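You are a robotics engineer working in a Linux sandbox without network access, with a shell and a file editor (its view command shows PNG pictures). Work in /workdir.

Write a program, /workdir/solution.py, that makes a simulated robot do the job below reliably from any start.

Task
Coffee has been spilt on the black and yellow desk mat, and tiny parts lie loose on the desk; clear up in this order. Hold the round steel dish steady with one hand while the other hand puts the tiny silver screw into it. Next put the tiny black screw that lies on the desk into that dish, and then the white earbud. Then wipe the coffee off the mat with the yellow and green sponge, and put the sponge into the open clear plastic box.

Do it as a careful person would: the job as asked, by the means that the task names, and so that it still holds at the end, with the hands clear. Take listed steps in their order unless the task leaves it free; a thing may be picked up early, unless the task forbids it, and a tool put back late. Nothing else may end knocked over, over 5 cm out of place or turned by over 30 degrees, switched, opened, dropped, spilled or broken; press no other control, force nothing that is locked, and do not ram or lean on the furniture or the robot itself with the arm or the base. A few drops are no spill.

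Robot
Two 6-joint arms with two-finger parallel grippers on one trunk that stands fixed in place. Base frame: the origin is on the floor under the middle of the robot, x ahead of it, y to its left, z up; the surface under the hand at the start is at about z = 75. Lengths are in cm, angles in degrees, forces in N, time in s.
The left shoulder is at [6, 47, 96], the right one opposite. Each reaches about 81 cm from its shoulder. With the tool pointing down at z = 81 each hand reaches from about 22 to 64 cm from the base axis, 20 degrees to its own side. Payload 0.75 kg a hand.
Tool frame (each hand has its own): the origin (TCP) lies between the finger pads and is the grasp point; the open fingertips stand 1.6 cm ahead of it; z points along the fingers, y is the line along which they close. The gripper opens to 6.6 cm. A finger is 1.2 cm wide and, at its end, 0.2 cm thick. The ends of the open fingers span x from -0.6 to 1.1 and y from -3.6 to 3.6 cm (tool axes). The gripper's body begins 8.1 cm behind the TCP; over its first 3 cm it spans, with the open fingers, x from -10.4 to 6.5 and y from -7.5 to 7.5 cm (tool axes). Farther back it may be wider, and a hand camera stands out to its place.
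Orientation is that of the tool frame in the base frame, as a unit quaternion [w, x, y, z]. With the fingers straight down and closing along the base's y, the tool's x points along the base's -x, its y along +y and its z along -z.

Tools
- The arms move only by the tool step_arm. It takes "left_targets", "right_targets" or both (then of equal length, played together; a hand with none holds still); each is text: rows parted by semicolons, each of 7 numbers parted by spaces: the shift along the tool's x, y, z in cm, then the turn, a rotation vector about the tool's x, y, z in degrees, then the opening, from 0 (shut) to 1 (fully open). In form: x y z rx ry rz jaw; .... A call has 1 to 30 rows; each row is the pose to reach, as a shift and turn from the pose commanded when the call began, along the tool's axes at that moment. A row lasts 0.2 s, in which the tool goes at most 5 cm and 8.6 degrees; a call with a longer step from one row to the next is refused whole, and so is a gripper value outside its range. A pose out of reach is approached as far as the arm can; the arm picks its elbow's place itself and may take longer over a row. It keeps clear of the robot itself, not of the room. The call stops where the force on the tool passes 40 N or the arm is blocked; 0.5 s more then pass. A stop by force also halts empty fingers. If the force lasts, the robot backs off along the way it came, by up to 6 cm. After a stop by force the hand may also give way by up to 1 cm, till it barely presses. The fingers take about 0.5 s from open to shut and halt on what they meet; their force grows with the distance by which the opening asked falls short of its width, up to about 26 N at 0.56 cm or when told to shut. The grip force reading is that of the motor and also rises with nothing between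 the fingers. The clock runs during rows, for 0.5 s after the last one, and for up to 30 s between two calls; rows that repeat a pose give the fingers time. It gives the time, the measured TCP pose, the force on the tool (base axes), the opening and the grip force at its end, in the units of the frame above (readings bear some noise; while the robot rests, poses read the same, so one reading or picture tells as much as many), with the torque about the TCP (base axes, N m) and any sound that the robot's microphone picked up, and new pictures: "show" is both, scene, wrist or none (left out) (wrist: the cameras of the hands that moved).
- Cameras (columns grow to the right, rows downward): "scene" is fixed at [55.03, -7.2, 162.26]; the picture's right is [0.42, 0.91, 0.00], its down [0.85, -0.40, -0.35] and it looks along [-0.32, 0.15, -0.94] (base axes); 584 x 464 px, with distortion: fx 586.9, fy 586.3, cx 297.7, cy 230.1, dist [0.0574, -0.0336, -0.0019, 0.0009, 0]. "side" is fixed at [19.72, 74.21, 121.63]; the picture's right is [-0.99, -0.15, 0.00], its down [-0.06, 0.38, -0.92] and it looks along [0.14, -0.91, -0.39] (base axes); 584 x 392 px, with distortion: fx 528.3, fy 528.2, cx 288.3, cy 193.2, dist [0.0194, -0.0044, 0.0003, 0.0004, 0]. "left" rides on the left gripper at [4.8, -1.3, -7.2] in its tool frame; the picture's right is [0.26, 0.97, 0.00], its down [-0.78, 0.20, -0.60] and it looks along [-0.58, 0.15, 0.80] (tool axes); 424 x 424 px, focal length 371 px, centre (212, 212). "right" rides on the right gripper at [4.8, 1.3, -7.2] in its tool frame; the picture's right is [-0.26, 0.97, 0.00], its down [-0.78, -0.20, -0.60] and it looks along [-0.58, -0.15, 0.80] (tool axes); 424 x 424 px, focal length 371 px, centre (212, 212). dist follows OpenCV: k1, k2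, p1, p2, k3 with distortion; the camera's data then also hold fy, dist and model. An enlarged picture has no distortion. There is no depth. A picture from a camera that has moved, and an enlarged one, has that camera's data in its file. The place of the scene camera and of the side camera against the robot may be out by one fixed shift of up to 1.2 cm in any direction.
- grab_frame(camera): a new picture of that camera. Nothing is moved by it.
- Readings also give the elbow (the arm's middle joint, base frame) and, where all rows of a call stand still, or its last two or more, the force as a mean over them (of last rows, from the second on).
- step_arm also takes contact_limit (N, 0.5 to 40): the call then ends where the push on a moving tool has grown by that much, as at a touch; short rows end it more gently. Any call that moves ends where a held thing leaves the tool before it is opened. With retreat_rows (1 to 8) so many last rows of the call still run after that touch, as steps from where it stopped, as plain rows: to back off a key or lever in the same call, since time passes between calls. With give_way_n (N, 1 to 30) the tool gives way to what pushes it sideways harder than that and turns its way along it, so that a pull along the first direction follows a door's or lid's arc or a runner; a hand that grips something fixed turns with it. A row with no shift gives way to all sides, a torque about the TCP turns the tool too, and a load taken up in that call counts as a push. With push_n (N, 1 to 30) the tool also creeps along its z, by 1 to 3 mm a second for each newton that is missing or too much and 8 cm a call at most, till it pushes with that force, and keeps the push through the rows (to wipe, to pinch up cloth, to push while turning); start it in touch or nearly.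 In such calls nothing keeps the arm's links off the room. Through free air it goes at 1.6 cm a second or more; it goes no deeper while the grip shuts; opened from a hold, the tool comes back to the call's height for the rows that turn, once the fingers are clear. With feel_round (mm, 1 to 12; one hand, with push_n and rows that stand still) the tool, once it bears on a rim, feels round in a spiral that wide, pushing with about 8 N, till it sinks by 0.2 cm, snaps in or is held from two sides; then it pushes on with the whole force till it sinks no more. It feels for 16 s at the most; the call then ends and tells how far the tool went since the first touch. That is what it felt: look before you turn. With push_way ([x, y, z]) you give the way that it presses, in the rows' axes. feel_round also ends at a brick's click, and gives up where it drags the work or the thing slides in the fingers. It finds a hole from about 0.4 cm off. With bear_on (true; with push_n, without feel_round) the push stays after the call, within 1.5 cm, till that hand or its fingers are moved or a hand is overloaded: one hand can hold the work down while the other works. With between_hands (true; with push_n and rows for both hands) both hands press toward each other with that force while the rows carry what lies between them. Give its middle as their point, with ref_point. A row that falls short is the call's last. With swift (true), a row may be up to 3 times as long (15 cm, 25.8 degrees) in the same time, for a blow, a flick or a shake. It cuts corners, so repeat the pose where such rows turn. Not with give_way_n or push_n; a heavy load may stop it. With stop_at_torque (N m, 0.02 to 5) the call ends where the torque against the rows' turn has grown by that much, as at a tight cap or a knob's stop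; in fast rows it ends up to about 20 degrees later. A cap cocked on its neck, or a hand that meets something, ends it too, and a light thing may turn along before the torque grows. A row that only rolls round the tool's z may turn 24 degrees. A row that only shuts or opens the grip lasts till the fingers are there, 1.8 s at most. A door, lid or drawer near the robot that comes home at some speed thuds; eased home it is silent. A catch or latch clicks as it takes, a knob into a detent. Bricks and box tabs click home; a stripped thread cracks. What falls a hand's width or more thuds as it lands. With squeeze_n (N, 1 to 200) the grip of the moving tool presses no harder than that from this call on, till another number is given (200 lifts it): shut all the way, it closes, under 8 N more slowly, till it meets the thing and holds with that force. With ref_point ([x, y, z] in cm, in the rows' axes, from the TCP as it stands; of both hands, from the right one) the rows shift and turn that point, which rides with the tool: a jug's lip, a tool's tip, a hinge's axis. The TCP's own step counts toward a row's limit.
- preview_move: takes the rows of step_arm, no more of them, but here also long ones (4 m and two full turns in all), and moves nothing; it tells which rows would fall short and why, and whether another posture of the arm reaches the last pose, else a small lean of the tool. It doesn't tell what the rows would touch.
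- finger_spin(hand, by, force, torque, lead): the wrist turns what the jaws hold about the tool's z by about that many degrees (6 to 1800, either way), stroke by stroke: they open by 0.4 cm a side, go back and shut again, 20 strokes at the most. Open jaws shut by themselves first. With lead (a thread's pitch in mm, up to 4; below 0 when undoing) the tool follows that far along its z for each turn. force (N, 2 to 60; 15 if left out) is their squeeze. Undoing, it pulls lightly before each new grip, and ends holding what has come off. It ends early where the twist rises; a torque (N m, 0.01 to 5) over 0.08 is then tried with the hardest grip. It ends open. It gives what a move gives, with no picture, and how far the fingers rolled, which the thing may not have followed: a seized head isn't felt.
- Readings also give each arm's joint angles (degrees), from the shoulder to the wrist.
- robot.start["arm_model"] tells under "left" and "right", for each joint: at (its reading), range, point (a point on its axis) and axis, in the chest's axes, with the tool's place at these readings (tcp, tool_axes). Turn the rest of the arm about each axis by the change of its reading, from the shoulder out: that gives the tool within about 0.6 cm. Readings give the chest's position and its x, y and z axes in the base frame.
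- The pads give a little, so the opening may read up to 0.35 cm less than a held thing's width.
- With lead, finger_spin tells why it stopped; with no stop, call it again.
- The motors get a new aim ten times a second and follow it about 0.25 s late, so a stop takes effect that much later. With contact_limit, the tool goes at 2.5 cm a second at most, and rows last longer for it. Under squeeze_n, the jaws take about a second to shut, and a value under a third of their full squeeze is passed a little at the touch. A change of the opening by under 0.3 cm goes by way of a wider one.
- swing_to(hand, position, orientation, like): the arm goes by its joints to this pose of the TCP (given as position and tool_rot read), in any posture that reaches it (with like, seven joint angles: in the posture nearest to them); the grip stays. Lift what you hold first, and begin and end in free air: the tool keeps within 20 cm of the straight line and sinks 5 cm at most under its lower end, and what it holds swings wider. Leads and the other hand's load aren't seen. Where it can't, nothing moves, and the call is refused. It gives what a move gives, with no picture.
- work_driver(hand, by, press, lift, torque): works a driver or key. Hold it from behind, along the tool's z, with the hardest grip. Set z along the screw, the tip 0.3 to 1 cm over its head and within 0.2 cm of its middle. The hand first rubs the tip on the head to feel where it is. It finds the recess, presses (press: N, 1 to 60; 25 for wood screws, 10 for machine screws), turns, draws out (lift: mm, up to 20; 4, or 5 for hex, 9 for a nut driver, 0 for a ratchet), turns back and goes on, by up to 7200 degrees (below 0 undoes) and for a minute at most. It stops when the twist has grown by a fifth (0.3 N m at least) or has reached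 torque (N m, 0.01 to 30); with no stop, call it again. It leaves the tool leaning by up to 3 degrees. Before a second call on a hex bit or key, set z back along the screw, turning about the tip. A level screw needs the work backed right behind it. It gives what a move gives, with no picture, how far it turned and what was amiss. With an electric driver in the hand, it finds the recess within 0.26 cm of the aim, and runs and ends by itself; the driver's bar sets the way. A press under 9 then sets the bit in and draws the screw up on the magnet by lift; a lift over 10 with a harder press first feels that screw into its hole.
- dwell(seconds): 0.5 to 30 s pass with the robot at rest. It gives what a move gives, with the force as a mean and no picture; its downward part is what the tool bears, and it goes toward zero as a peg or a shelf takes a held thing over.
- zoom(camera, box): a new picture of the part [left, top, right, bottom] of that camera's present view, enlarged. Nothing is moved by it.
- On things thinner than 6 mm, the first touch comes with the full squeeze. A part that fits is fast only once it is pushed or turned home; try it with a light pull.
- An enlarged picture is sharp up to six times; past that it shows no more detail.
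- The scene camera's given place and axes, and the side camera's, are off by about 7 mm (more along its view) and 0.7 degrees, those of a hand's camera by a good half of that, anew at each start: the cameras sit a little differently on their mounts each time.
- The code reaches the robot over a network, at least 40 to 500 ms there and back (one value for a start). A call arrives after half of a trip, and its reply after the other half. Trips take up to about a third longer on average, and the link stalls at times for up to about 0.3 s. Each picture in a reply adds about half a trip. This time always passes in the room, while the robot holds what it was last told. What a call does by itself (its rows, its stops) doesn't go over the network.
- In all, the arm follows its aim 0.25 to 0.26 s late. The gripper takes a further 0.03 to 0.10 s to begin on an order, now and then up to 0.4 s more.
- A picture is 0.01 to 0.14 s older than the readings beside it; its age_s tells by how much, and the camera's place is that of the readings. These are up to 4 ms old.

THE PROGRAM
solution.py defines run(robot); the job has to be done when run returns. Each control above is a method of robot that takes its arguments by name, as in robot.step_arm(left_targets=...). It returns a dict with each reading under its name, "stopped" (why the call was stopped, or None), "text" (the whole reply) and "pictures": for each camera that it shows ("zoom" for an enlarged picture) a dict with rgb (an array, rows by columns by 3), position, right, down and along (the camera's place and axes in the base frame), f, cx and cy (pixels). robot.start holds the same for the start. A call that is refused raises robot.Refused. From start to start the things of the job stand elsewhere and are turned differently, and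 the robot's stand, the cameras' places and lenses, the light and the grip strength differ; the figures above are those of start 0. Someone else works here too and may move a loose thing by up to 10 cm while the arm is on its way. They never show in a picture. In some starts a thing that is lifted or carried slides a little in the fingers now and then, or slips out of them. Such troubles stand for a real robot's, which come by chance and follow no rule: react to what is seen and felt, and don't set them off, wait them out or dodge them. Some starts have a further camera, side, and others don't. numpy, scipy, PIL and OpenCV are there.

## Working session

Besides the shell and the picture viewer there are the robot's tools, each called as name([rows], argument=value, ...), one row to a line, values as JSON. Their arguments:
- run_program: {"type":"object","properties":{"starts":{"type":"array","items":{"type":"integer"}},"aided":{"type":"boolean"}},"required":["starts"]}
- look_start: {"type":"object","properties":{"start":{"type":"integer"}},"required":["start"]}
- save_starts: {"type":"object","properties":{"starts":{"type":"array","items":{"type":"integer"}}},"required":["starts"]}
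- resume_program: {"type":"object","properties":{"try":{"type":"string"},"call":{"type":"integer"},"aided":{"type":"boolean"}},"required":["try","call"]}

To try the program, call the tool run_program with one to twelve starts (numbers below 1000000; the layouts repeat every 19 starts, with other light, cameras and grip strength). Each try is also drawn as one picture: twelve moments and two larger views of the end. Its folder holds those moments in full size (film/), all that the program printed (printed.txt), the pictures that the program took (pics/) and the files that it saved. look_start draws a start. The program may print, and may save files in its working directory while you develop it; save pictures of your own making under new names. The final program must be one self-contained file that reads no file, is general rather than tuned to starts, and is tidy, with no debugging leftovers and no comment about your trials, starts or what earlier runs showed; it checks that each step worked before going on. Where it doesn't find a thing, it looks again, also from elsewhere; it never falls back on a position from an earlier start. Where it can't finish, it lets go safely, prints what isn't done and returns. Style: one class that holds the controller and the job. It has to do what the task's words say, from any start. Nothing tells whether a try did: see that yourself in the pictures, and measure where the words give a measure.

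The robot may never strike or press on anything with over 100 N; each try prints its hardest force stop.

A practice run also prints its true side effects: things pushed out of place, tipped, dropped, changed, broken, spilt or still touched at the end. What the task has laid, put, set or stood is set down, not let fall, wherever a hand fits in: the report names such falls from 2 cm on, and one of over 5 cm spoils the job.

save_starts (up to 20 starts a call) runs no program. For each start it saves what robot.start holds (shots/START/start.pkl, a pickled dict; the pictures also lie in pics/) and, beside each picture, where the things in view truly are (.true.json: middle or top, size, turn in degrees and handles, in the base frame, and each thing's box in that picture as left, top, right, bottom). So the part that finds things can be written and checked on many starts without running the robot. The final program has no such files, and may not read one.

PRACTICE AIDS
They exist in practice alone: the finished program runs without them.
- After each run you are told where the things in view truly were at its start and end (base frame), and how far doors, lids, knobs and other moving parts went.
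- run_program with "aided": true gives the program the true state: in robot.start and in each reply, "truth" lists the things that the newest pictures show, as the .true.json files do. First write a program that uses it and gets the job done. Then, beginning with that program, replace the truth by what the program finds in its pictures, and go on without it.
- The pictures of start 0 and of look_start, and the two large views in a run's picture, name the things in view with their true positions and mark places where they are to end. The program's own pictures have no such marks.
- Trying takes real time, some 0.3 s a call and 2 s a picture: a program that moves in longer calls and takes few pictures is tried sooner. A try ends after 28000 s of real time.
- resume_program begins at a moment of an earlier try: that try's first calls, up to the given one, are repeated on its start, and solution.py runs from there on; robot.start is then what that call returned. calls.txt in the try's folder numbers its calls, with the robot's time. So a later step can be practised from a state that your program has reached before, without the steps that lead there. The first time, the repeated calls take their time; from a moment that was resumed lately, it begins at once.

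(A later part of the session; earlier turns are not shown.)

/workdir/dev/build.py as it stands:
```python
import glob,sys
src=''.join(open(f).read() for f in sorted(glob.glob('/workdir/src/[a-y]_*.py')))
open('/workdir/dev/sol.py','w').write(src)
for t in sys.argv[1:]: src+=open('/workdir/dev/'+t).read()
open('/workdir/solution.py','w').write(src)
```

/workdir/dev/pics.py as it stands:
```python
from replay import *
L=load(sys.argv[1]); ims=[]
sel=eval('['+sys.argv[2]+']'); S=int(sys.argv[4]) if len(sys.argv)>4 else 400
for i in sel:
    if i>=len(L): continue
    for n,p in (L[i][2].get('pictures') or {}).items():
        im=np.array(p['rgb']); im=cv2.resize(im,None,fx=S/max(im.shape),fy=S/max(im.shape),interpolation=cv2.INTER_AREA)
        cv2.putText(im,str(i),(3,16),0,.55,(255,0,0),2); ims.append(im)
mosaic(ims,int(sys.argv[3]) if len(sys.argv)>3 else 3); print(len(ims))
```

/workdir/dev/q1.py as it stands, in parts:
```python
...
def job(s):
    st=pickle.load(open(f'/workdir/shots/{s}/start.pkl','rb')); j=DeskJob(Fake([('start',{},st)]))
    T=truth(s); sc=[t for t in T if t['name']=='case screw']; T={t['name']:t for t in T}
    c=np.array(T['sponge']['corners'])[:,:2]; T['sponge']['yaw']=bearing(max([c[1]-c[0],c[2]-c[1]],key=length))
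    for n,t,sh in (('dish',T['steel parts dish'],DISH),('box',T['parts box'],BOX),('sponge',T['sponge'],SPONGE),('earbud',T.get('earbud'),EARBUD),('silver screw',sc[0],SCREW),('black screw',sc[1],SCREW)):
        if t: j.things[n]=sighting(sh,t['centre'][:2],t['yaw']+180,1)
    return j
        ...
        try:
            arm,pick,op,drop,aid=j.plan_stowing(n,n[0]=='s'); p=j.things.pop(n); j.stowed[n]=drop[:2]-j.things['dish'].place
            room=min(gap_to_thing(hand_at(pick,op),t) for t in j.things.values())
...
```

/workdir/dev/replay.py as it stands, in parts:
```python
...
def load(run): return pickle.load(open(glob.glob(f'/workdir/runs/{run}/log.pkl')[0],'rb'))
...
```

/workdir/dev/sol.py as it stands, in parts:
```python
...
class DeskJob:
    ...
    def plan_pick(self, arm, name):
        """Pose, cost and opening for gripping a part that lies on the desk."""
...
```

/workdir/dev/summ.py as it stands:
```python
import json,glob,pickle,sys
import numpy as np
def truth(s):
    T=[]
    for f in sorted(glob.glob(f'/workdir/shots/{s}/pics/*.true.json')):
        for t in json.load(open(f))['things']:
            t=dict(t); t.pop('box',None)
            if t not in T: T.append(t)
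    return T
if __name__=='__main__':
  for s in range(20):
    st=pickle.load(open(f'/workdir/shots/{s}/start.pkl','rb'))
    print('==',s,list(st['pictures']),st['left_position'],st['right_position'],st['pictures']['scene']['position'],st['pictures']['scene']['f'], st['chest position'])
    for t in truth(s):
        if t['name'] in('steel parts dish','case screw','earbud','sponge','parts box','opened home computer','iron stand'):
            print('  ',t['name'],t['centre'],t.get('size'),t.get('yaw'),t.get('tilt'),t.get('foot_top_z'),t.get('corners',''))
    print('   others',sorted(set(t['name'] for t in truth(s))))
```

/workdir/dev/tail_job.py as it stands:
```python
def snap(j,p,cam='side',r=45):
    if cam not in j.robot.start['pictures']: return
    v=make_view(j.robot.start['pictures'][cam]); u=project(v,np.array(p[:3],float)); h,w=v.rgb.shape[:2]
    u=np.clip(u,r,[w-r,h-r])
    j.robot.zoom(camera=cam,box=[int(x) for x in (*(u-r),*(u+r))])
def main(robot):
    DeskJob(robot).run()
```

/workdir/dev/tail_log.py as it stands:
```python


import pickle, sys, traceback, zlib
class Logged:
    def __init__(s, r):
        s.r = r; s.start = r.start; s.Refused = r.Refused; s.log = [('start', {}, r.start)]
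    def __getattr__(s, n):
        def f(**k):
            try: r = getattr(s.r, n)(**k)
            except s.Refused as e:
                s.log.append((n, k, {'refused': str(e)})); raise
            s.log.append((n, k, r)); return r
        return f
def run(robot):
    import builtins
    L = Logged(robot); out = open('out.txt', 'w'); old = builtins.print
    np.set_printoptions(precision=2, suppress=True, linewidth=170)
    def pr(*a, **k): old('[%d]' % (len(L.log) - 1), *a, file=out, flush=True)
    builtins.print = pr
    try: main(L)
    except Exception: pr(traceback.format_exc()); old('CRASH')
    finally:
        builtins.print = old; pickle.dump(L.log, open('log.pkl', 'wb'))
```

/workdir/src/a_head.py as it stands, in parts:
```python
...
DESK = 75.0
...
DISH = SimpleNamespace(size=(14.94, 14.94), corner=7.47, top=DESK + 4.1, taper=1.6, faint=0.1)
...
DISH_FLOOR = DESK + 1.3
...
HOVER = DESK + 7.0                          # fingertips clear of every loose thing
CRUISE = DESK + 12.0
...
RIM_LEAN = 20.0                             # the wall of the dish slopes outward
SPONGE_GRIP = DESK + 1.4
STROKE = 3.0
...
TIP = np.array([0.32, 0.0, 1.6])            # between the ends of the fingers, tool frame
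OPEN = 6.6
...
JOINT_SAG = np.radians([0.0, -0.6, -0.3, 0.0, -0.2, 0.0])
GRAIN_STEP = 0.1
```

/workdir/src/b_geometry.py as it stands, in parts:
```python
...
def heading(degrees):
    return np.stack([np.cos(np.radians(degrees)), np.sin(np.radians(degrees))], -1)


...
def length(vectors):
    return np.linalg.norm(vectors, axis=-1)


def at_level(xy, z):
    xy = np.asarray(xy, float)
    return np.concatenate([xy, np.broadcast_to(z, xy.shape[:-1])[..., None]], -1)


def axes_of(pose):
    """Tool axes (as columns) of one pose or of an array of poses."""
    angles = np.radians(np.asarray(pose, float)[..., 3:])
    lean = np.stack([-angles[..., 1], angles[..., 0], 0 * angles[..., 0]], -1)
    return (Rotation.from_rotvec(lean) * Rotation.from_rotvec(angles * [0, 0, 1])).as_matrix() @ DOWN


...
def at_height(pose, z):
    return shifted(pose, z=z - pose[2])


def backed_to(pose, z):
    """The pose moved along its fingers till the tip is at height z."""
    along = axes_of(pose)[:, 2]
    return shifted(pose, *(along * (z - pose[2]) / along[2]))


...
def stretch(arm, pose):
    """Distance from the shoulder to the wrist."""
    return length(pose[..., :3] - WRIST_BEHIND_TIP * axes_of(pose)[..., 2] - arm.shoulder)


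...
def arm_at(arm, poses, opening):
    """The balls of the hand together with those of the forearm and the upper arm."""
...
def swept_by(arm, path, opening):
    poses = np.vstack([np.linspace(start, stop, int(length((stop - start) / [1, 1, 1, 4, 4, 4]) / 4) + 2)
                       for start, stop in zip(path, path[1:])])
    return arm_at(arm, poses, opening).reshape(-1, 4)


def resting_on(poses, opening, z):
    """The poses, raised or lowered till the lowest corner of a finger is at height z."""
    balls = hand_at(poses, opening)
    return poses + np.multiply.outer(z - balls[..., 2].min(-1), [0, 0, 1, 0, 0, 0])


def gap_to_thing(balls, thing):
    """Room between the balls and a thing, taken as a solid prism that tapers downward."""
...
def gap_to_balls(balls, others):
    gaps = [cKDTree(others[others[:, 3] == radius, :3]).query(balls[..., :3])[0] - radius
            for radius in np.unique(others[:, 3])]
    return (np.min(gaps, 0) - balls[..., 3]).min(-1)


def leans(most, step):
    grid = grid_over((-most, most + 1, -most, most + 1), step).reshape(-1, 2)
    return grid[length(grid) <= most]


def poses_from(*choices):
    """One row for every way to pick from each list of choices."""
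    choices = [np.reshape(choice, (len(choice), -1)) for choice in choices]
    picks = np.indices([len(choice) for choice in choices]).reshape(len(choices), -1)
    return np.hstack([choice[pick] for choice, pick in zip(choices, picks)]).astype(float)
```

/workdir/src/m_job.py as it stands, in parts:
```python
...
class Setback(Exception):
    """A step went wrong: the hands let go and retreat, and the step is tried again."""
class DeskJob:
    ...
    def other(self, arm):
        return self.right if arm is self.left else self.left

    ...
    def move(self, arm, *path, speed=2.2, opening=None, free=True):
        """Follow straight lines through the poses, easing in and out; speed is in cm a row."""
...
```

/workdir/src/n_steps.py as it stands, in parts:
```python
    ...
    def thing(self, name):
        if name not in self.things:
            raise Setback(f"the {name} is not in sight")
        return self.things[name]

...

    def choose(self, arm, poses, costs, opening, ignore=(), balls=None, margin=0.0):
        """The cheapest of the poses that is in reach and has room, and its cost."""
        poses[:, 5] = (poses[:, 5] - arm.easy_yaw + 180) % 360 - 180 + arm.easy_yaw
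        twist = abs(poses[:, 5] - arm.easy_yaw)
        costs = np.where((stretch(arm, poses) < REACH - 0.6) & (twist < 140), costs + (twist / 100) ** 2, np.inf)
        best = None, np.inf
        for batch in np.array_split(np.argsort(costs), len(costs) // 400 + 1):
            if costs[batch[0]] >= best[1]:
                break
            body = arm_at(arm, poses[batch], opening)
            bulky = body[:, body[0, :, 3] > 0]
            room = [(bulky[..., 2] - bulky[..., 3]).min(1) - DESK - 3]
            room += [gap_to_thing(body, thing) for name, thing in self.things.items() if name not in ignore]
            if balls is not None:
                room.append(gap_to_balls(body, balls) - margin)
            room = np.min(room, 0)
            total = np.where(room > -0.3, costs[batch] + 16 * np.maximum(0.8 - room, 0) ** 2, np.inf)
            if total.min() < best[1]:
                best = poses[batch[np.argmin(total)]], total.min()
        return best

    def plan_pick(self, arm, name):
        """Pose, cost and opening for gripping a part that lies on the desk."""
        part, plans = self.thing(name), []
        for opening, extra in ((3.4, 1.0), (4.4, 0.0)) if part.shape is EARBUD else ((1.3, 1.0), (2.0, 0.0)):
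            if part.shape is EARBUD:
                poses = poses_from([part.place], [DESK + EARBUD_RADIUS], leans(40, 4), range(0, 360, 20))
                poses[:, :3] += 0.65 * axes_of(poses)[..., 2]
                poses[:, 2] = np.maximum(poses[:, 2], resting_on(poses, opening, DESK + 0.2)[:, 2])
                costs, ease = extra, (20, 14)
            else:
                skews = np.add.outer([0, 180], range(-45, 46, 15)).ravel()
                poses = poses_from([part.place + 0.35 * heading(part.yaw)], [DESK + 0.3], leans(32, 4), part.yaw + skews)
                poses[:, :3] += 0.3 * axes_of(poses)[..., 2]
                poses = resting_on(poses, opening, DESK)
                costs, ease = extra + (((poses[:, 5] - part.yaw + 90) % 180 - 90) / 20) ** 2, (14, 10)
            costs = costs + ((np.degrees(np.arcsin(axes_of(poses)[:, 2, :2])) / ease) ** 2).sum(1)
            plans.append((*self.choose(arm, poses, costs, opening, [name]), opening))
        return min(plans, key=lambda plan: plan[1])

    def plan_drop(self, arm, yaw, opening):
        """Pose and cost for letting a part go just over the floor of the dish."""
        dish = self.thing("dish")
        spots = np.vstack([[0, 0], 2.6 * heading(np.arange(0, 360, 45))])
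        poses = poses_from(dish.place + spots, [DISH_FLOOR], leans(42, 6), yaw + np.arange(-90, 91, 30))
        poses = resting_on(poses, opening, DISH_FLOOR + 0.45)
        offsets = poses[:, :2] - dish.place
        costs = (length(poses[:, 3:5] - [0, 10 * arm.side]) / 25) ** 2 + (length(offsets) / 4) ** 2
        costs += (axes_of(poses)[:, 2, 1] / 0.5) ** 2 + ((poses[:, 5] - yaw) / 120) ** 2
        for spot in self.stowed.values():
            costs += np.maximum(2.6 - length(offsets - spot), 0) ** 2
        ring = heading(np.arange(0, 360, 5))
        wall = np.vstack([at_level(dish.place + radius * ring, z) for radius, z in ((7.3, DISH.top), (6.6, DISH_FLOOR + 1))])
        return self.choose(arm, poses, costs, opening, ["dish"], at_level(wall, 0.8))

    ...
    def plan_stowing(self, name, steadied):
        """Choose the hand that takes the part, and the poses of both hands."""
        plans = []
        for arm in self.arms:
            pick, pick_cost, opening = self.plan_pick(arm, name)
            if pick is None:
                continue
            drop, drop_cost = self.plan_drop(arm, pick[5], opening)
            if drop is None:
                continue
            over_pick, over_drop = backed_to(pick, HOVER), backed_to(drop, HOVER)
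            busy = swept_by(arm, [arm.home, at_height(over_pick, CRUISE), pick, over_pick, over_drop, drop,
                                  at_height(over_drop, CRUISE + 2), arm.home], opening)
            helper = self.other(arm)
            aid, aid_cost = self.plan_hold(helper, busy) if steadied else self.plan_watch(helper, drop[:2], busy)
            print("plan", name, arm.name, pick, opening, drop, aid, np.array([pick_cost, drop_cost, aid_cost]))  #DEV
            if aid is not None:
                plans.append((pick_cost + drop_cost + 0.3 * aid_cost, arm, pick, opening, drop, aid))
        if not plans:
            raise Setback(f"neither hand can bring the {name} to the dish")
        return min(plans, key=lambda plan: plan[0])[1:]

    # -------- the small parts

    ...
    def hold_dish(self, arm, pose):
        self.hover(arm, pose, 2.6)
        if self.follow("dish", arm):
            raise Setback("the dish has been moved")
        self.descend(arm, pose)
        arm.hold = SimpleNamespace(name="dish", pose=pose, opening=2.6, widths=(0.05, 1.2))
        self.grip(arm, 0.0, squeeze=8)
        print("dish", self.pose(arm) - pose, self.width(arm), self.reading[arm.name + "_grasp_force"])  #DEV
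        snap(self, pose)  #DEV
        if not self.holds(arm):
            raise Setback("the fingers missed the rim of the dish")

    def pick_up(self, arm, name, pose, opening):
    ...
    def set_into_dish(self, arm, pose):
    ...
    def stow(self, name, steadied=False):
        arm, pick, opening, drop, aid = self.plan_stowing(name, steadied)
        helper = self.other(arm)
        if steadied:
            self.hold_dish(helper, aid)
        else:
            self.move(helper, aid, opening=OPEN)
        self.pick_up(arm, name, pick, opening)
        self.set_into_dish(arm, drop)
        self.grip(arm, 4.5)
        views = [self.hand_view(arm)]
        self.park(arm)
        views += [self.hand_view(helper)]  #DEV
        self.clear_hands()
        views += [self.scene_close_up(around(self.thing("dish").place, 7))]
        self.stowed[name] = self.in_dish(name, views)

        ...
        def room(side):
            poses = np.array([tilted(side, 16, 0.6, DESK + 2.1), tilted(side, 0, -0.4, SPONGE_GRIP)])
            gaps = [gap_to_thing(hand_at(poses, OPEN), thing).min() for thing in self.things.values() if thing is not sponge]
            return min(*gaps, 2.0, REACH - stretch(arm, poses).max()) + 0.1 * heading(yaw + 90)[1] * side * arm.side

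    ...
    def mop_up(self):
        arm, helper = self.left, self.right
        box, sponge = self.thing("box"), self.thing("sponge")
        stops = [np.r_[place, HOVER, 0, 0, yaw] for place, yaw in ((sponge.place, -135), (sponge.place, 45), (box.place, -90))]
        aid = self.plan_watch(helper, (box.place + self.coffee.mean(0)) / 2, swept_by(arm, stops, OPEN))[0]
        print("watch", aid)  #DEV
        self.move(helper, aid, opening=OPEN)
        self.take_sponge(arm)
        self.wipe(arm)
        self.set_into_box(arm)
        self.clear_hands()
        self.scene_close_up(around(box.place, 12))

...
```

```bash
cd /workdir; python3 - <<'E'
s=open('/workdir/src/n_steps.py').read()
s=s.replace('''def plan_drop(self, arm, yaw, opening):
        """Pose and cost for letting a part go just over the floor of the dish."""''','''def plan_drop(self, arm, yaw, opening, shared=False):
        """Pose and cost for letting a part go just over the floor of the dish; if shared, from the arm's own side."""''')
s=s.replace('''        costs = (length(poses[:, 3:5] - [0, 10 * arm.side]) / 25) ** 2 + (length(offsets) / 4) ** 2
''','''        aside = shared * heading(110 * arm.side)
        costs = (length(poses[:, 3:5] - 26 * aside) / (12 if shared else 25)) ** 2 + (length(offsets - 3 * aside) / 3) ** 2
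''')
s=s.replace("self.plan_drop(arm, pick[5], opening)\n","self.plan_drop(arm, pick[5], opening, steadied)\n")
s=s.replace("(axes_of(poses)[:, 2, 1] / 0.5) ** 2","(axes_of(poses)[:, 2, 1] / 0.35) ** 2")
open('/workdir/src/n_steps.py','w').write(s)
E
cd dev; python3 build.py tail_log.py tail_job.py; python3 q1.py | cut -d'|' -f1,2
```

```text
0  | neither hand can bring the silver screw to the dish 
1  | l pr[-9.  0.] sk0 y-65 o2.0 r1.8 dl40 a-40 
2  | neither hand can bring the silver screw to the dish 
3  | neither hand can bring the silver screw to the dish 
4  | neither hand can bring the silver screw to the dish 
5  | neither hand can bring the silver screw to the dish 
6  | neither hand can bring the silver screw to the dish 
7  | neither hand can bring the silver screw to the dish 
8  | neither hand can bring the silver screw to the dish 
9  | neither hand can bring the silver screw to the dish 
10  | neither hand can bring the silver screw to the dish 
11  | neither hand can bring the silver screw to the dish 
12  | neither hand can bring the silver screw to the dish 
13  | neither hand can bring the silver screw to the dish 
14  | neither hand can bring the silver screw to the dish 
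15  | neither hand can bring the silver screw to the dish 
16  | neither hand can bring the silver screw to the dish 
17  | neither hand can bring the silver screw to the dish 
18  | neither hand can bring the silver screw to the dish 
```

```bash
cd /workdir/dev; cat > q2.py <<'E'
from q1 import *
j=job(3); arm=j.left
pick,c,op=j.plan_pick(arm,'silver screw'); drop,c=j.plan_drop(arm,pick[5],op,True); print(pick,drop)
for way in (-130,-110,-90,-70,-50):
    p=np.r_[j.things['dish'].place+7.25*heading(way),79,20*heading(way),way+90]; p[:3]+=axes_of(p)[:,2]
    b=arm_at(j.right,p,2.6)
    print(way,stretch(j.right,p),[float(gap_to_balls(b,arm_at(arm,q,op)).round(1)) for q in (pick,drop,backed_to(drop,82))],[float(gap_to_thing(b,t).round(1)) for t in j.things.values()])
E
python3 q2.py
```

```text
[ 35.2   10.32  75.     0.     0.   -45.  ] [ 41.     3.6   76.93  -6.    18.   -75.  ]
-130 45.214895551775065 [3.1, -0.2, 3.8] [-0.7, 14.4, 16.3, 4.5, 13.2, 15.6]
-110 45.902631443511936 [3.3, -0.8, 4.0] [-0.7, 14.0, 17.7, 3.1, 14.6, 16.3]
-90 48.64713937912572 [3.1, -1.1, 4.0] [-0.7, 13.0, 18.6, 3.4, 15.5, 16.4]
-70 52.83527166521318 [2.5, -1.1, 3.9] [-0.7, 11.6, 19.0, 6.0, 16.1, 15.9]
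-50 57.71354228223256 [1.9, -1.2, 3.9] [-0.7, 9.9, 18.1, 9.3, 16.2, 15.0]
```

```bash
cd /workdir; python3 - <<'E'
s=open('/workdir/src/n_steps.py').read()
a=s.index("    def plan_drop("); b=s.index("    # -------- the small parts")
s=s[:a]+'''    def plan_drop(self, arm, yaw, opening, balls=NO_BALLS):
        """Pose and cost for letting a part go just over the floor of the dish."""
        dish = self.thing("dish")
        spots = np.vstack([[0, 0], 2.6 * heading(np.arange(0, 360, 45))])
        poses = poses_from(dish.place + spots, [DISH_FLOOR], leans(42, 7), yaw + np.arange(-120, 121, 30))
        poses = resting_on(poses, opening, DISH_FLOOR + 0.45)
        offsets = poses[:, :2] - dish.place
        costs = (length(poses[:, 3:5]) / 25) ** 2 + (length(offsets) / 4) ** 2 + ((poses[:, 5] - yaw) / 150) ** 2
        for spot in self.stowed.values():
            costs += np.maximum(2.6 - length(offsets - spot), 0) ** 2
        ring = heading(np.arange(0, 360, 5))
        wall = np.vstack([at_level(dish.place + radius * ring, z) for radius, z in ((7.3, DISH.top), (6.6, DISH_FLOOR + 1))])
        return self.choose(arm, poses, costs, opening, ["dish"], np.vstack([at_level(wall, 0.8), balls]))

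    def plan_holds(self, arm):
        """Poses and costs for pinching the rim of the dish at various places on the arm's side."""
        for way in arm.side * np.array([90, 120, 60, 150, 30]):
            rim = self.thing("dish").place + 7.25 * heading(way)
            poses = poses_from([rim], [DISH.top - 0.1], [RIM_LEAN * heading(way)], [way - 90, way + 90])
            poses[:, :3] += axes_of(poses)[..., 2]
            pose, cost = self.choose(arm, poses, abs(heading(way)[0]), RIM_OPENING, ["dish"])
            if pose is not None:
                yield pose, cost

    def plan_watch(self, arm, place, busy):
        """Pose for keeping a place in view from beside the space that the other arm needs."""
        ways, distances, tilts = poses_from(range(0, 360, 10), [30, 35, 40], [0, 10, 20]).T
        poses = np.c_[np.zeros((len(ways), 3)), -tilts[:, None] * heading(ways), ways]
        axes = axes_of(poses)
        eye = at_level(place, DESK + 3) - distances[:, None] * (axes @ arm.camera_axes @ [0, -0.15, 1])
        poses[:, :3] = eye - axes @ (arm.camera_place - TIP)
        costs = (distances - 30) / 10 + tilts / 15 + np.where(poses[:, 0] < 24, np.inf, 0)
        pose = self.choose(arm, poses, costs, OPEN, (), busy + [0, 0, 0, 3])[0]
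        return arm.home if pose is None else pose

    def plan_stowing(self, name, steadied):
        """Choose the hand that takes the part, its poses, and where the other hand holds the dish."""
        best = SimpleNamespace(cost=np.inf)
        for least, arm in sorted(((self.plan_pick(arm, name)[1], arm) for arm in self.arms), key=lambda pair: pair[0]):
            helper = self.other(arm)
            for hold, hold_cost in self.plan_holds(helper) if steadied else [(None, 0)]:
                if least + hold_cost >= best.cost:
                    continue
                balls = arm_at(helper, hold, RIM_OPENING) + [0, 0, 0, 2] if steadied else NO_BALLS
                pick, pick_cost, opening = self.plan_pick(arm, name, balls)
                drop, drop_cost = (None, np.inf) if pick is None else self.plan_drop(arm, pick[5], opening, balls)
                if hold_cost + pick_cost + drop_cost >= best.cost:
                    continue
                over_pick, over_drop = backed_to(pick, HOVER), backed_to(drop, HOVER)
                busy = swept_by(arm, [arm.home, at_height(over_pick, CRUISE), pick, over_pick, over_drop, drop,
                                      at_height(over_drop, CRUISE + 2), arm.home], opening)
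                if gap_to_balls(busy, balls) > -1:
                    best = SimpleNamespace(cost=hold_cost + pick_cost + drop_cost, arm=arm, pick=pick, opening=opening,
                                           drop=drop, hold=hold, busy=busy)
        if best.cost == np.inf:
            raise Setback(f"neither hand can bring the {name} to the dish")
        print("plan", name, best.arm.name, best.pick, best.opening, best.drop, best.hold, round(best.cost, 1))  #DEV
        return best

'''+s[b:]
s=s.replace("ignore=(), balls=None, margin=0.0):","ignore=(), balls=NO_BALLS):")
s=s.replace('''            if balls is not None:
                room.append(gap_to_balls(body, balls) - margin)
''','').replace("room = [(bulky[..., 2] - bulky[..., 3]).min(1) - DESK - 3]","room = [(bulky[..., 2] - bulky[..., 3]).min(1) - DESK - 3, gap_to_balls(body, balls)]")
s=s.replace("def plan_pick(self, arm, name):","def plan_pick(self, arm, name, balls=NO_BALLS):").replace("opening, [name]), opening))","opening, [name], balls), opening))")
s=s.replace('''        arm, pick, opening, drop, aid = self.plan_stowing(name, steadied)
        helper = self.other(arm)
        if steadied:
            self.hold_dish(helper, aid)
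        else:
            self.move(helper, aid, opening=OPEN)
        self.pick_up(arm, name, pick, opening)
        self.set_into_dish(arm, drop)
''','''        plan = self.plan_stowing(name, steadied)
        arm, helper = plan.arm, self.other(plan.arm)
        if steadied:
            self.hold_dish(helper, plan.hold)
        else:
            self.move(helper, self.plan_watch(helper, self.thing("dish").place, plan.busy), opening=OPEN)
        self.pick_up(arm, name, plan.pick, plan.opening)
        self.set_into_dish(arm, plan.drop)
''')
s=s.replace("swept_by(arm, stops, OPEN))[0]","swept_by(arm, stops, OPEN))").replace("pose, 2.6)","pose, RIM_OPENING)").replace("opening=2.6","opening=RIM_OPENING")
open('/workdir/src/n_steps.py','w').write(s)
s=open('/workdir/src/a_head.py').read()
s=s.replace("SPONGE_GRIP =","RIM_OPENING = 2.6\nSPONGE_GRIP =").replace("GRAIN_STEP = 0.1\n","GRAIN_STEP = 0.1\nNO_BALLS = np.empty((0, 4))\n")
open('/workdir/src/a_head.py','w').write(s)
s=open('/workdir/src/b_geometry.py').read()
s=s.replace("    return (np.min(gaps, 0) - balls[..., 3]).min(-1)","    return (np.min(gaps, 0, initial=np.inf) - balls[..., 3]).min(-1)")
open('/workdir/src/b_geometry.py','w').write(s)
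s=open('/workdir/dev/q1.py').read()
s=s.replace("arm,pick,op,drop,aid=j.plan_stowing(n,n[0]=='s');","P=j.plan_stowing(n,n[0]=='s'); arm,pick,op,drop=P.arm,P.pick,P.opening,P.drop; aid=P.hold if n[0]=='s' else j.plan_watch(j.other(arm),drop[:2],P.busy);")
open('/workdir/dev/q1.py','w').write(s)
E
cd dev; python3 build.py tail_log.py tail_job.py; python3 q1.py | awk -F'|' '{print $1,$2,substr($4,length($4)-3)}'
```

```text
0    l pr[-9. -6.] sk0 y-10 o2.0 r0.7 dl35 a-60  9 7s
1    l pr[-9.  0.] sk0 y-65 o2.0 r1.8 dl40 a-90  9 3s
2    l pr[0. 0.] sk0 y-114 o2.0 r1.4 dl31 a-60  9 6s
3    l pr[0. 0.] sk-15 y-45 o2.0 r0.7 dl38 a-90  8 5s
4    l pr[-11.  -6.] sk0 y11 o2.0 r0.7 dl31 a-60  9 6s
5    l pr[0. 0.] sk0 y31 o2.0 r1.6 dl35 a-90  9 2s
6    l pr[0. 0.] sk0 y-133 o2.0 r1.8 dl36 a-60  9 5s
7    l pr[0. 0.] sk0 y-45 o2.0 r0.7 dl38 a-90  9 3s
8    l pr[0. 0.] sk0 y-51 o2.0 r2.7 dl31 a-60  9 6s
9    l pr[-7.  6.] sk0 y-106 o2.0 r0.7 dl31 a-120  9 5s
10    neither hand can bring the silver screw to the dish  9 6s
11    l pr[ 4. -1.] sk0 y-98 o2.0 r0.9 dl35 a-60  8 4s
12    l pr[-8. -4.] sk0 y-40 o2.0 r0.8 dl36 a-90  5 5s
13    l pr[0. 0.] sk0 y-121 o2.0 r1.2 dl35 a-90  9 4s
14    l pr[-4.  1.] sk0 y-18 o2.0 r1.7 dl31 a-60  9 6s
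15    l pr[24. -7.] sk15 y-158 o1.3 r0.3 dl35 a-90  5 4s
16    l pr[0. 0.] sk0 y-83 o2.0 r4.2 dl31 a-60  9 6s
17    l pr[-27.  -2.] sk15 y-22 o2.0 r0.9 dl35 a-60  9 4s
18    l pr[5. 6.] sk0 y-43 o2.0 r0.7 dl35 a-60  9 5s
```

```bash
cd /workdir; sed -i 's/RIM_OPENING) + \[0, 0, 0, 2\]/RIM_OPENING) + [0, 0, 0, 1.3]/; s/gap_to_balls(busy, balls) > -1:/gap_to_balls(busy, balls) > -0.5:/' src/n_steps.py; cd dev; python3 build.py tail_log.py tail_job.py
```

```text
(no output)
```

run_program(starts=[0], aided=true)

```text
start 0: the program ran to its end; ended at 407 s after 195 calls; force stops 0; side effects: none; picture: runs/011_start0/film.png
truly, at the start (base frame, cm): steel parts dish middle [35.8, -5.2, 77.1], turned -88.0 degrees; case screw middle [32.3, 5.0, 75.3], turned -10.0 degrees; parts dish top [35.8, -5.2, 76.4], turned -88.0 degrees; case screw middle [45.9, 0.1, 75.3], turned -25.0 degrees; earbud middle [48.0, -6.5, 76.1], turned -28.0 degrees; sponge middle [37.9, 14.1, 76.6]; screw tub top [50.0, 11.0, 75.4], turned -90.0 degrees; parts box middle [50.0, 11.0, 78.0], turned -90.0 degrees; soldering iron middle [62.2, -7.8, 78.8], turned -90.0 degrees; iron stand middle [62.2, -8.2, 77.3], turned -90.0 degrees; circuit board middle [60.6, -23.2, 76.0], turned -86.0 degrees; video adapter cover middle [34.3, 42.9, 77.6], turned -37.0 degrees; soldering station switch middle [68.7, 4.6, 82.0], turned to -0.0 degrees (shut 0.0, open 44.0); circuit board middle [60.6, -32.2, 76.0], turned -114.0 degrees; opened home computer middle [45.3, 51.0, 78.9], turned -37.0 degrees; temperature dial middle [68.8, 6.6, 78.1], turned to 0.0 degrees (shut 0.0, open 270.0)
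truly, at the end (base frame, cm): steel parts dish middle [35.5, -4.9, 77.1], turned -84.0 degrees; case screw middle [35.4, -5.0, 76.7], turned -40.0 degrees; parts dish top [35.5, -4.9, 76.4], turned -84.0 degrees; case screw middle [37.9, -6.9, 76.7], turned 35.0 degrees; earbud middle [33.3, -7.0, 77.5], turned -33.0 degrees; sponge middle [50.0, 11.0, 77.0]; screw tub top [50.0, 11.0, 75.4], turned -90.0 degrees; video adapter cover middle [34.3, 42.9, 77.6], turned -37.0 degrees; opened home computer middle [45.3, 51.0, 78.9], turned -37.0 degrees; desk mat middle [49.9, 65.0, 75.1], turned -90.0 degrees; memory chip middle [57.9, -48.9, 75.3], turned -102.0 degrees; memory chip middle [58.4, -43.8, 75.3], turned -66.0 degrees; solder wick middle [59.5, -38.5, 75.4], turned -115.0 degrees; memory chip middle [62.2, -46.2, 75.3], turned -128.0 degrees
truly, parts that move: soldering station switch turns from 0 (shut) to 44 (open) degrees: -0 at the start, -0 to -0 on the way, -0 at the end; temperature dial turns from 0 (shut) to 270 (open) degrees: 0 at the start, 0 to 0 on the way, 0 at the end; right key slides from 0 (shut) to 4 (open) mm: -0 at the start, -0 to -0 on the way, -0 at the end; down key slides from 0 (shut) to 4 (open) mm: -0 at the start, -0 to -0 on the way, -0 at the end; left key slides from 0 (shut) to 4 (open) mm: -0 at the start, -0 to -0 on the way, -0 at the end
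```

```bash
cd /workdir; cat > dev/o.sh <<'E'
sed 's/array(//g; s/np.float[0-9]*(//g; s/\([0-9]\.[0-9][0-9]\)[0-9]*/\1/g; s/  */ /g; s/[()]//g' /workdir/runs/$1/out.txt
E
sh dev/o.sh 011_start0
```

```text
[57] chart {'dish': [35.71, -4.88], 2, 0.77, 'box': [49.72, 11.52], 90, 0.74, 'sponge': [37.7 , 14.42], 8, 0.77, 'earbud': [48.25, -5.91], 0, 2.51, 'silver screw': [32.16, 5.27], 170, 4.58, 'black screw': [45.82, 0.55], 152, 5.66}
[57] plan silver screw left [31.86 5.29 75.22 -8. 8. -9.68] 2.0 [ 35.71 -4.88 77.3 -7. 28. -39.68] [ 35.71 -11.79 78.06 0. -20. 0. ] 2.9
[61] follow dish [-0.02, -0.01], -1, 0.68
[64] dish [ 0.16 0.17 -0.02 -0.28 -0.07 -0.45] 0.39 8.6
[68] seen [0.1 , 0.04], -2, 0.61, -0.09
[70] touch [ 0.09 -0.26 0.03 -0.32 0.75 0.01]
[73] gripped [ 0.17 -0.18 -0.08 -0.33 0.52 0.01] 0.21 25.4
[75] carry [31.39 5.98 80.5 -8.57 8.68 -9.43] 0.21 25.8 None
[76] carry [ 35.08 -3.26 80.26 -6.68 27.99 -39.73] 0.21 26.0 None
[78] carry [ 35.55 -4.1 78.46 -7.11 27.89 -39.63] 0.22 26.3 None
[79] carry [ 35.74 -4.85 77.29 -7.12 27.89 -39.63] 0.22 25.9 None
[90] in dish silver screw [-0.27, 0.27], 2.10, -0.45
[90] plan black screw right [ 45.53 0.79 75.39 -4. -16. 2.19] 2.0 [37.55 -6.72 76.75 0. 0. 32.19] None 5.9
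[94] seen [ 0. , -0.04], -2, 1.03, -1.27
[96] touch [ 0. 0.22 0.03 -0.11 -0.58 -0.07]
[99] gripped [ 0.23 0.33 -0.18 -0.73 -0.83 -0.42] 0.5 26.1
[101] carry [ 45.33 -0.4 80.21 -4.78 -16.93 1.44] 0.5 25.9 None
[102] carry [37.69 -6.66 80.61 -0.42 -0.38 32.32] 0.5 26.3 None
[105] follow dish [-0.25, 0.24], 0, 0.67
[106] carry [37.52 -6.79 78.17 -0.31 -0.34 32.3 ] 0.5 26.0 None
[107] carry [37.51 -6.72 76.74 0.05 0.02 32.3 ] 0.5 25.9 None
[115] in dish black screw [-0.31, 0.21], 2.53, -0.73
[115] plan earbud right [48.29 -5.86 75.45 -4. -4. 40. ] 4.4 [33.87 -6.72 76.75 0. 0. 40. ] None 0.5
[119] seen None
[119] SETBACK the earbud is no longer where it was
[126] chart {'dish': [35.45, -4.58], 1, 0.79, 'box': [49.78, 11.44], 91, 0.93, 'sponge': [37.69, 14.41], 8, 0.81, 'earbud': [ 46.21, -14.56], 0, 0.81}
[126] plan earbud right [ 46.21 -14.56 75.45 0. 0. 40. ] 4.4 [33.61 -6.41 76.75 0. 0. 40. ] None 0.4
[130] seen [0.19, 0.12], 0, 0.55, 0.0
[133] gripped [-0.15 -0.15 -0.25 0.28 0.13 0.05] 2.23 10.4
[135] carry [ 46.26 -14.63 80.23 0.35 0.27 40.33] 2.23 10.9 None
[136] carry [33.75 -6.39 80.49 -0.3 -0. 39.95] 2.23 10.4 None
[139] follow dish [-0. , -0.01], 1, 0.73
[140] carry [33.53 -6.33 78.11 0.03 -0.23 39.83] 2.23 10.1 None
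[141] carry [33.69 -6.45 76.76 -0.28 -0.1 40.19] 2.23 10.0 None
[149] in dish earbud None
[149] watch [ 29.42 1.41 98.74 -10. -17.32 60. ]
[153] seen [-0.1 , 0.06], 0, 0.71
[153] room 1.90 2.09
[163] carry [37.91 13.84 79.2 -0.64 0.36 8.05] 4.09 6.0 None
[164] carry [37.62 23.49 79.17 -0.57 0.91 0.13] 4.09 5.6 None
[165] carry [37.3 23.99 77.35 0.54 -0.41 0.09] 4.09 5.9 None
[166] carry [37.55 23.7 76.5 -0.27 0.05 0.05] 4.12 6.3 None
[167] carry [37.84 29.42 76.83 -0.73 0.62 -0.02] 4.1 6.4 None
[168] carry [37.8 23.9 76.54 -0.36 0.17 -0.18] 4.12 6.1 None
[169] carry [37.65 23.73 79.17 -0.32 0.45 0.02] 4.09 5.8 None
[170] carry [37.53 14.23 78.54 0.29 -0.7 7.81] 4.09 5.2 None
[172] coffee [] [0.42, 0.0]
[173] carry [37.51 14.11 83.56 0.28 -0.54 8. ] 4.09 5.5 None
[174] carry [ 49.66 11.46 83.28 0.56 -0.14 -89.28] 4.09 5.4 None
[176] follow box [-0.17, -0.1 ], 2, 0.54
[177] carry [ 49.83 11.48 81. -0.08 -0.15 -89.22] 4.09 5.1 None
[178] carry [ 49.74 11.37 79.57 -0.07 0.19 -89.69] 4.09 5.3 None
[180] open [ 0.01 0.11 -1.23 0.02 -0.38 0.17]
[183] open [ 0.09 -0.13 -0.26 -0.17 0.42 0.03]
```

View /workdir/runs/011_start0/film.png

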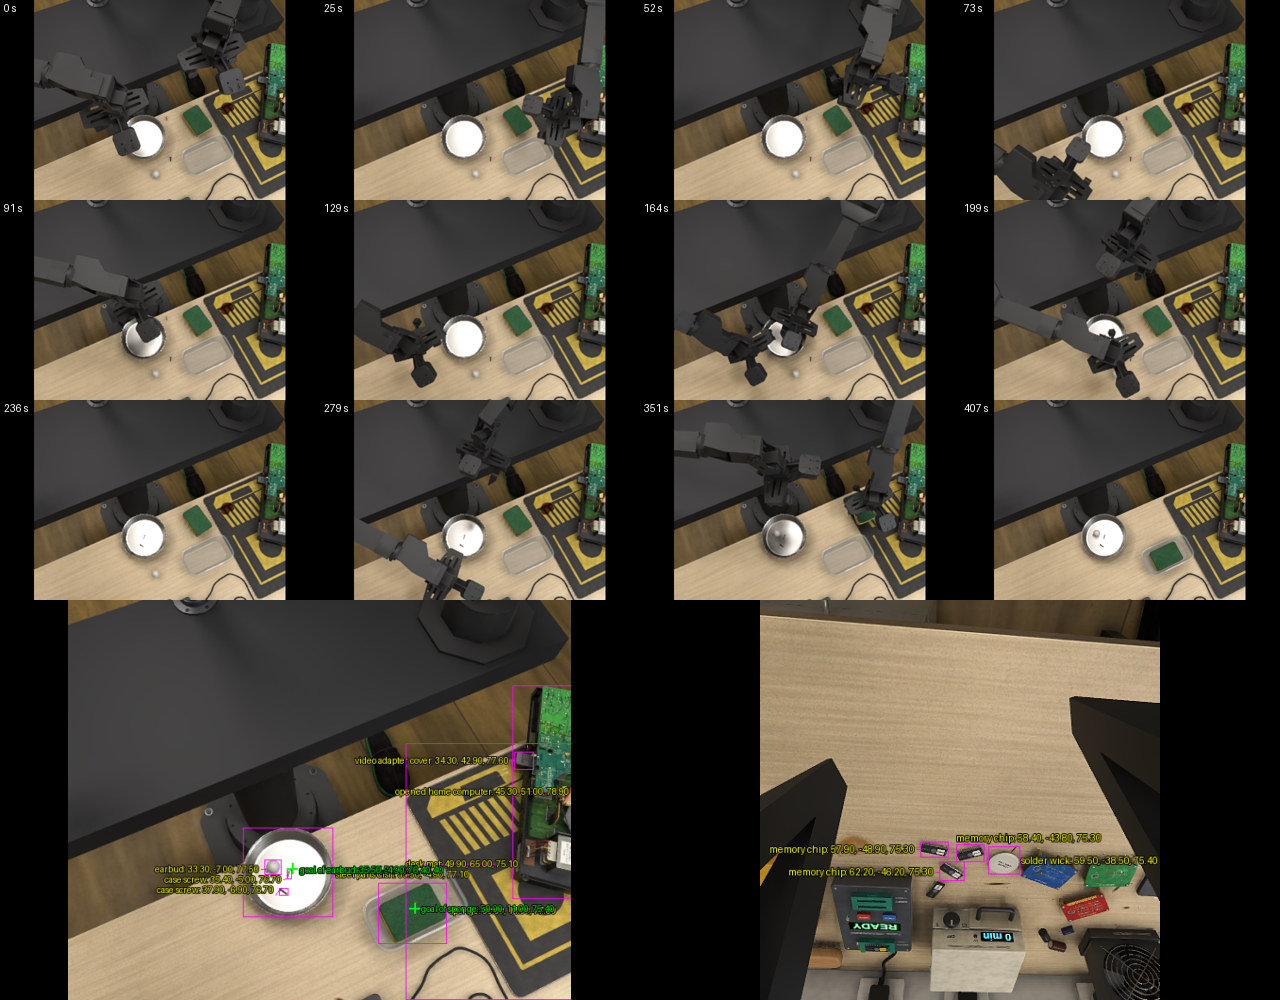

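```bash
cd /workdir/dev; python3 - <<'E'
from replay import *
L=load('011_start0')
for name,rg in (('earbud',range(88,120)),('steel parts dish',range(60,92))):
  last=None
  for i in rg:
    for t in L[i][2].get('truth') or []:
        if t['name']==name and (t['centre'],t['yaw'],t['tilt'])!=last:
            last=(t['centre'],t['yaw'],t['tilt']); print(i,name,last)
print([(i,L[i][0][:4],[t['centre'] for t in L[i][2].get('truth') or [] if t['name']=='earbud']) for i in range(103,120) if L[i][0]!='step_arm'])
E
python3 pics.py 011_start0 '65,67,71,74,77,83,85,97,104,111,145,149,172,176,182,189' 4 360
```

```text
88 earbud ([48.0, -6.5, 76.1], -28.0, 0)
118 earbud ([46.3, -14.5, 76.1], -27.0, 0)
119 earbud ([46.1, -15.3, 76.1], -27.0, 0)
60 steel parts dish ([35.8, -5.2, 77.1], -88.0, 0)
64 steel parts dish ([35.7, -5.0, 77.1], -86.0, 0)
66 steel parts dish ([35.6, -5.0, 77.1], -86.0, 0)
67 steel parts dish ([35.6, -5.0, 77.1], -85.0, 0)
79 steel parts dish ([35.6, -5.0, 77.1], -85.0, 1)
81 steel parts dish ([35.5, -5.0, 77.1], -85.0, 1)
85 steel parts dish ([35.5, -4.9, 77.1], -85.0, 1)
87 steel parts dish ([35.5, -4.9, 77.1], -84.0, 0)
[(103, 'zoom', [[48.0, -6.5, 76.1]]), (104, 'zoom', [[48.0, -6.5, 76.1]]), (105, 'grab', [[48.0, -6.5, 76.1]]), (111, 'grab', [[48.0, -6.5, 76.1]]), (113, 'grab', [[48.0, -6.5, 76.1]]), (115, 'zoom', [[48.0, -6.5, 76.1]]), (119, 'grab', [[46.1, -15.3, 76.1]])]
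13
```

View /workdir/view/a.png

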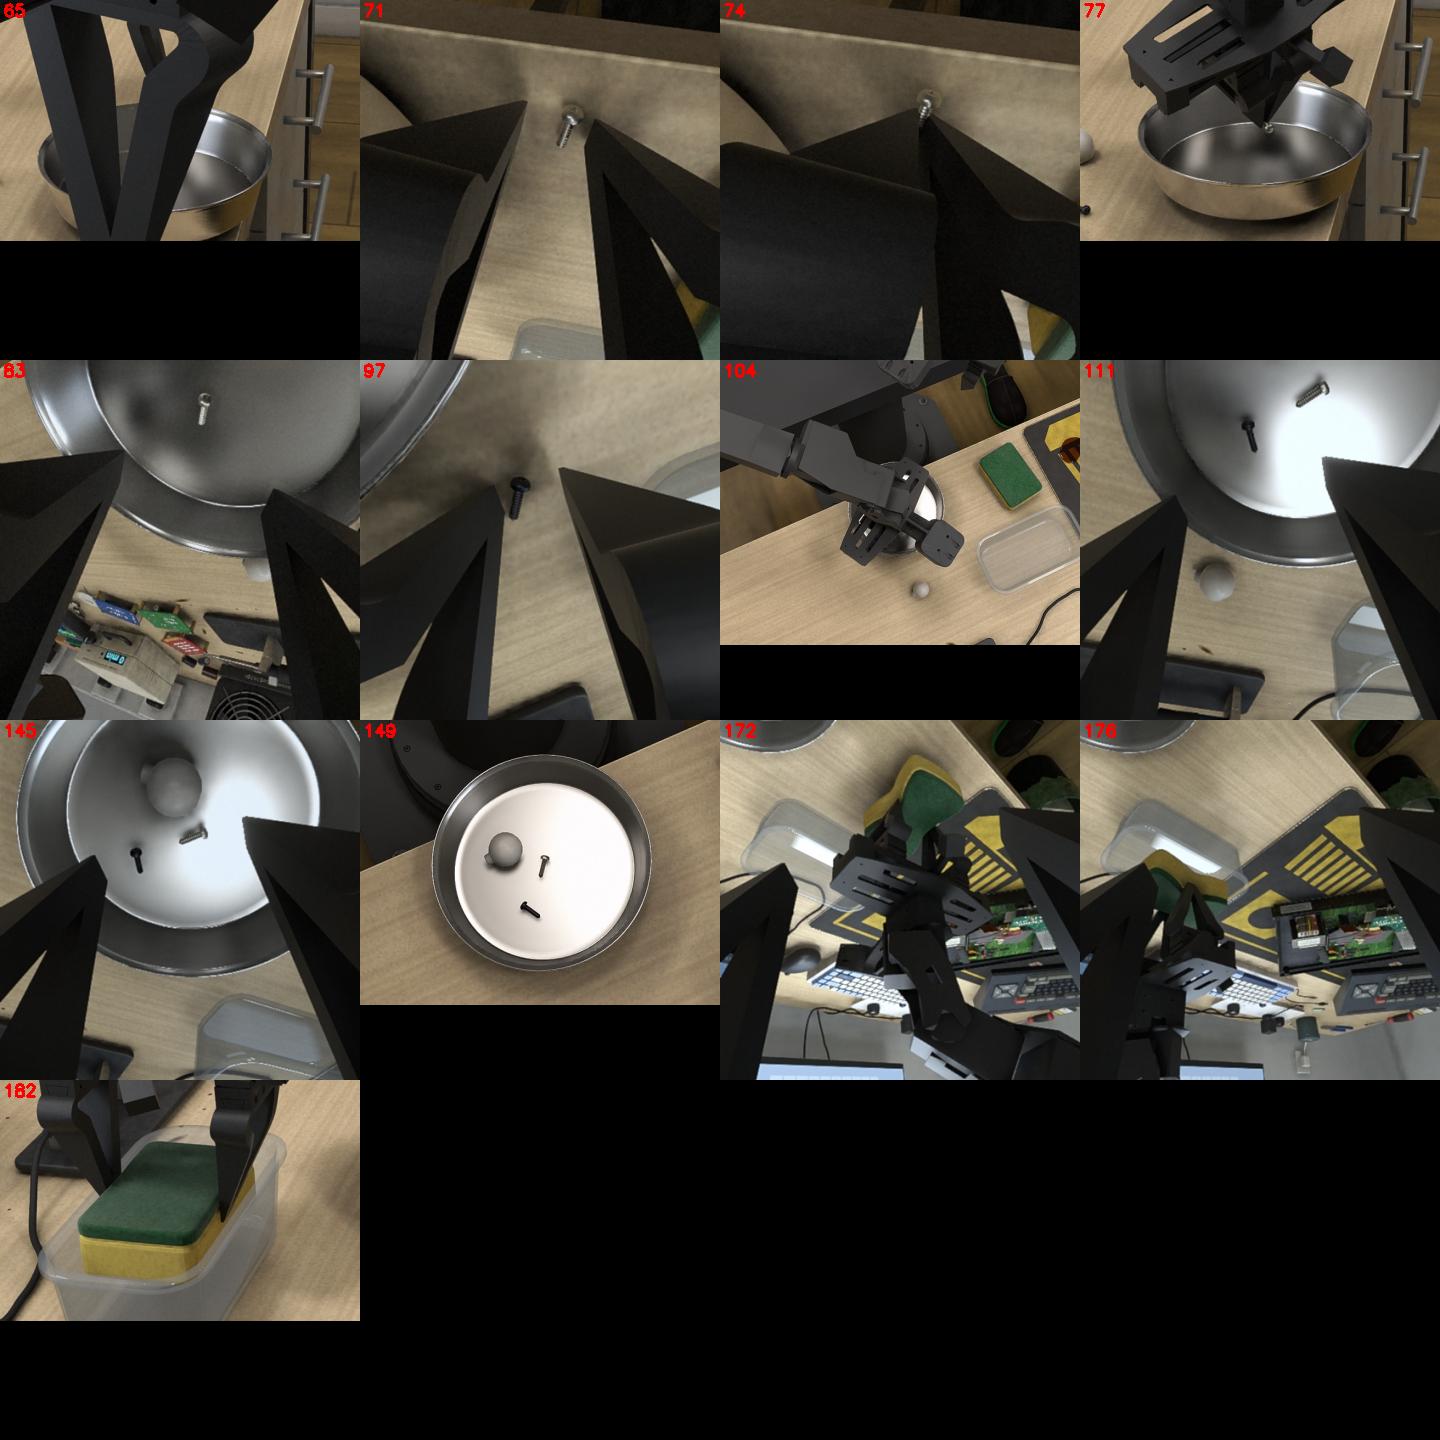

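```bash
cd /workdir/dev; python3 - <<'E'
from replay import *
L=load('011_start0')
for i in range(177,195):
    print(i,L[i][0][:4],L[i][2].get('left_grip_width'),L[i][2].get('left_grasp_force'),[(t['centre'],t['top_z']) for t in L[i][2].get('truth') or [] if t['name']=='sponge'],[l for l in L[i][2].get('text','').split('\n') if 'sound' in l or 'heard' in l])
print([(i,l) for i,e in enumerate(L) for l in e[2].get('text','').split('\n') if not any(l.startswith(k) for k in('left','right','time','chest')) and e[0]=='step_arm'][:10])
from q1 import *
j=job(10); print({n:(t.place,t.yaw) for n,t in j.things.items()})
E
```

```text
177 step 4.09 5.1 [([50.0, 10.9, 81.0], 82.8)] []
178 step 4.09 5.3 [([49.9, 10.8, 79.5], 81.4)] []
179 step 5.59 2.5 [([49.9, 10.9, 79.5], 81.1)] []
180 step 5.59 1.8 [([50.0, 11.0, 79.9], 81.5)] []
181 step 6.03 1.0 [([50.0, 10.9, 80.2], 81.8)] []
182 zoom None None [([50.0, 10.9, 80.2], 81.8)] []
183 step 6.03 1.8 [([50.0, 10.7, 80.9], 82.5)] []
184 step 6.59 0.1 [([50.0, 10.9, 77.0], 78.6)] []
185 zoom None None [([50.0, 10.9, 77.0], 78.6)] []
186 step 6.59 0.1 [([50.0, 10.9, 77.0], 78.6)] []
187 step 3.0 0.0 [([50.0, 10.9, 77.0], 78.6)] []
188 step 3.0 0.1 [([50.0, 10.9, 77.0], 78.6)] []
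189 step 3.0 0.0 [([50.1, 10.9, 77.0], 78.6)] []
190 zoom None None [([50.1, 10.9, 77.0], 78.6)] []
191 step 3.0 0.0 [([50.0, 11.0, 77.0], 78.6)] []
192 zoom None None [([50.0, 11.0, 77.0], 78.6)] []
193 step 3.0 0.0 [([50.0, 11.0, 77.0], 78.6)] []
194 step 3.0 0.0 [([50.0, 11.0, 77.0], 78.6)] []
[(160, 'stopped in row 2 (left hand): the held thing left the tool; the commanded pose is now the measured one')]
{'dish': (array([41., -4.]), 90.0), 'box': (array([50., 11.]), 90.0), 'sponge': (array([36.2, 13.1]), 280.9338167857558), 'earbud': (array([ 43.2, -19.1]), 81.0), 'silver screw': (array([35.2,  6.9]), 150.0), 'black screw': (array([42.9,  8.7]), 355.0)}
```

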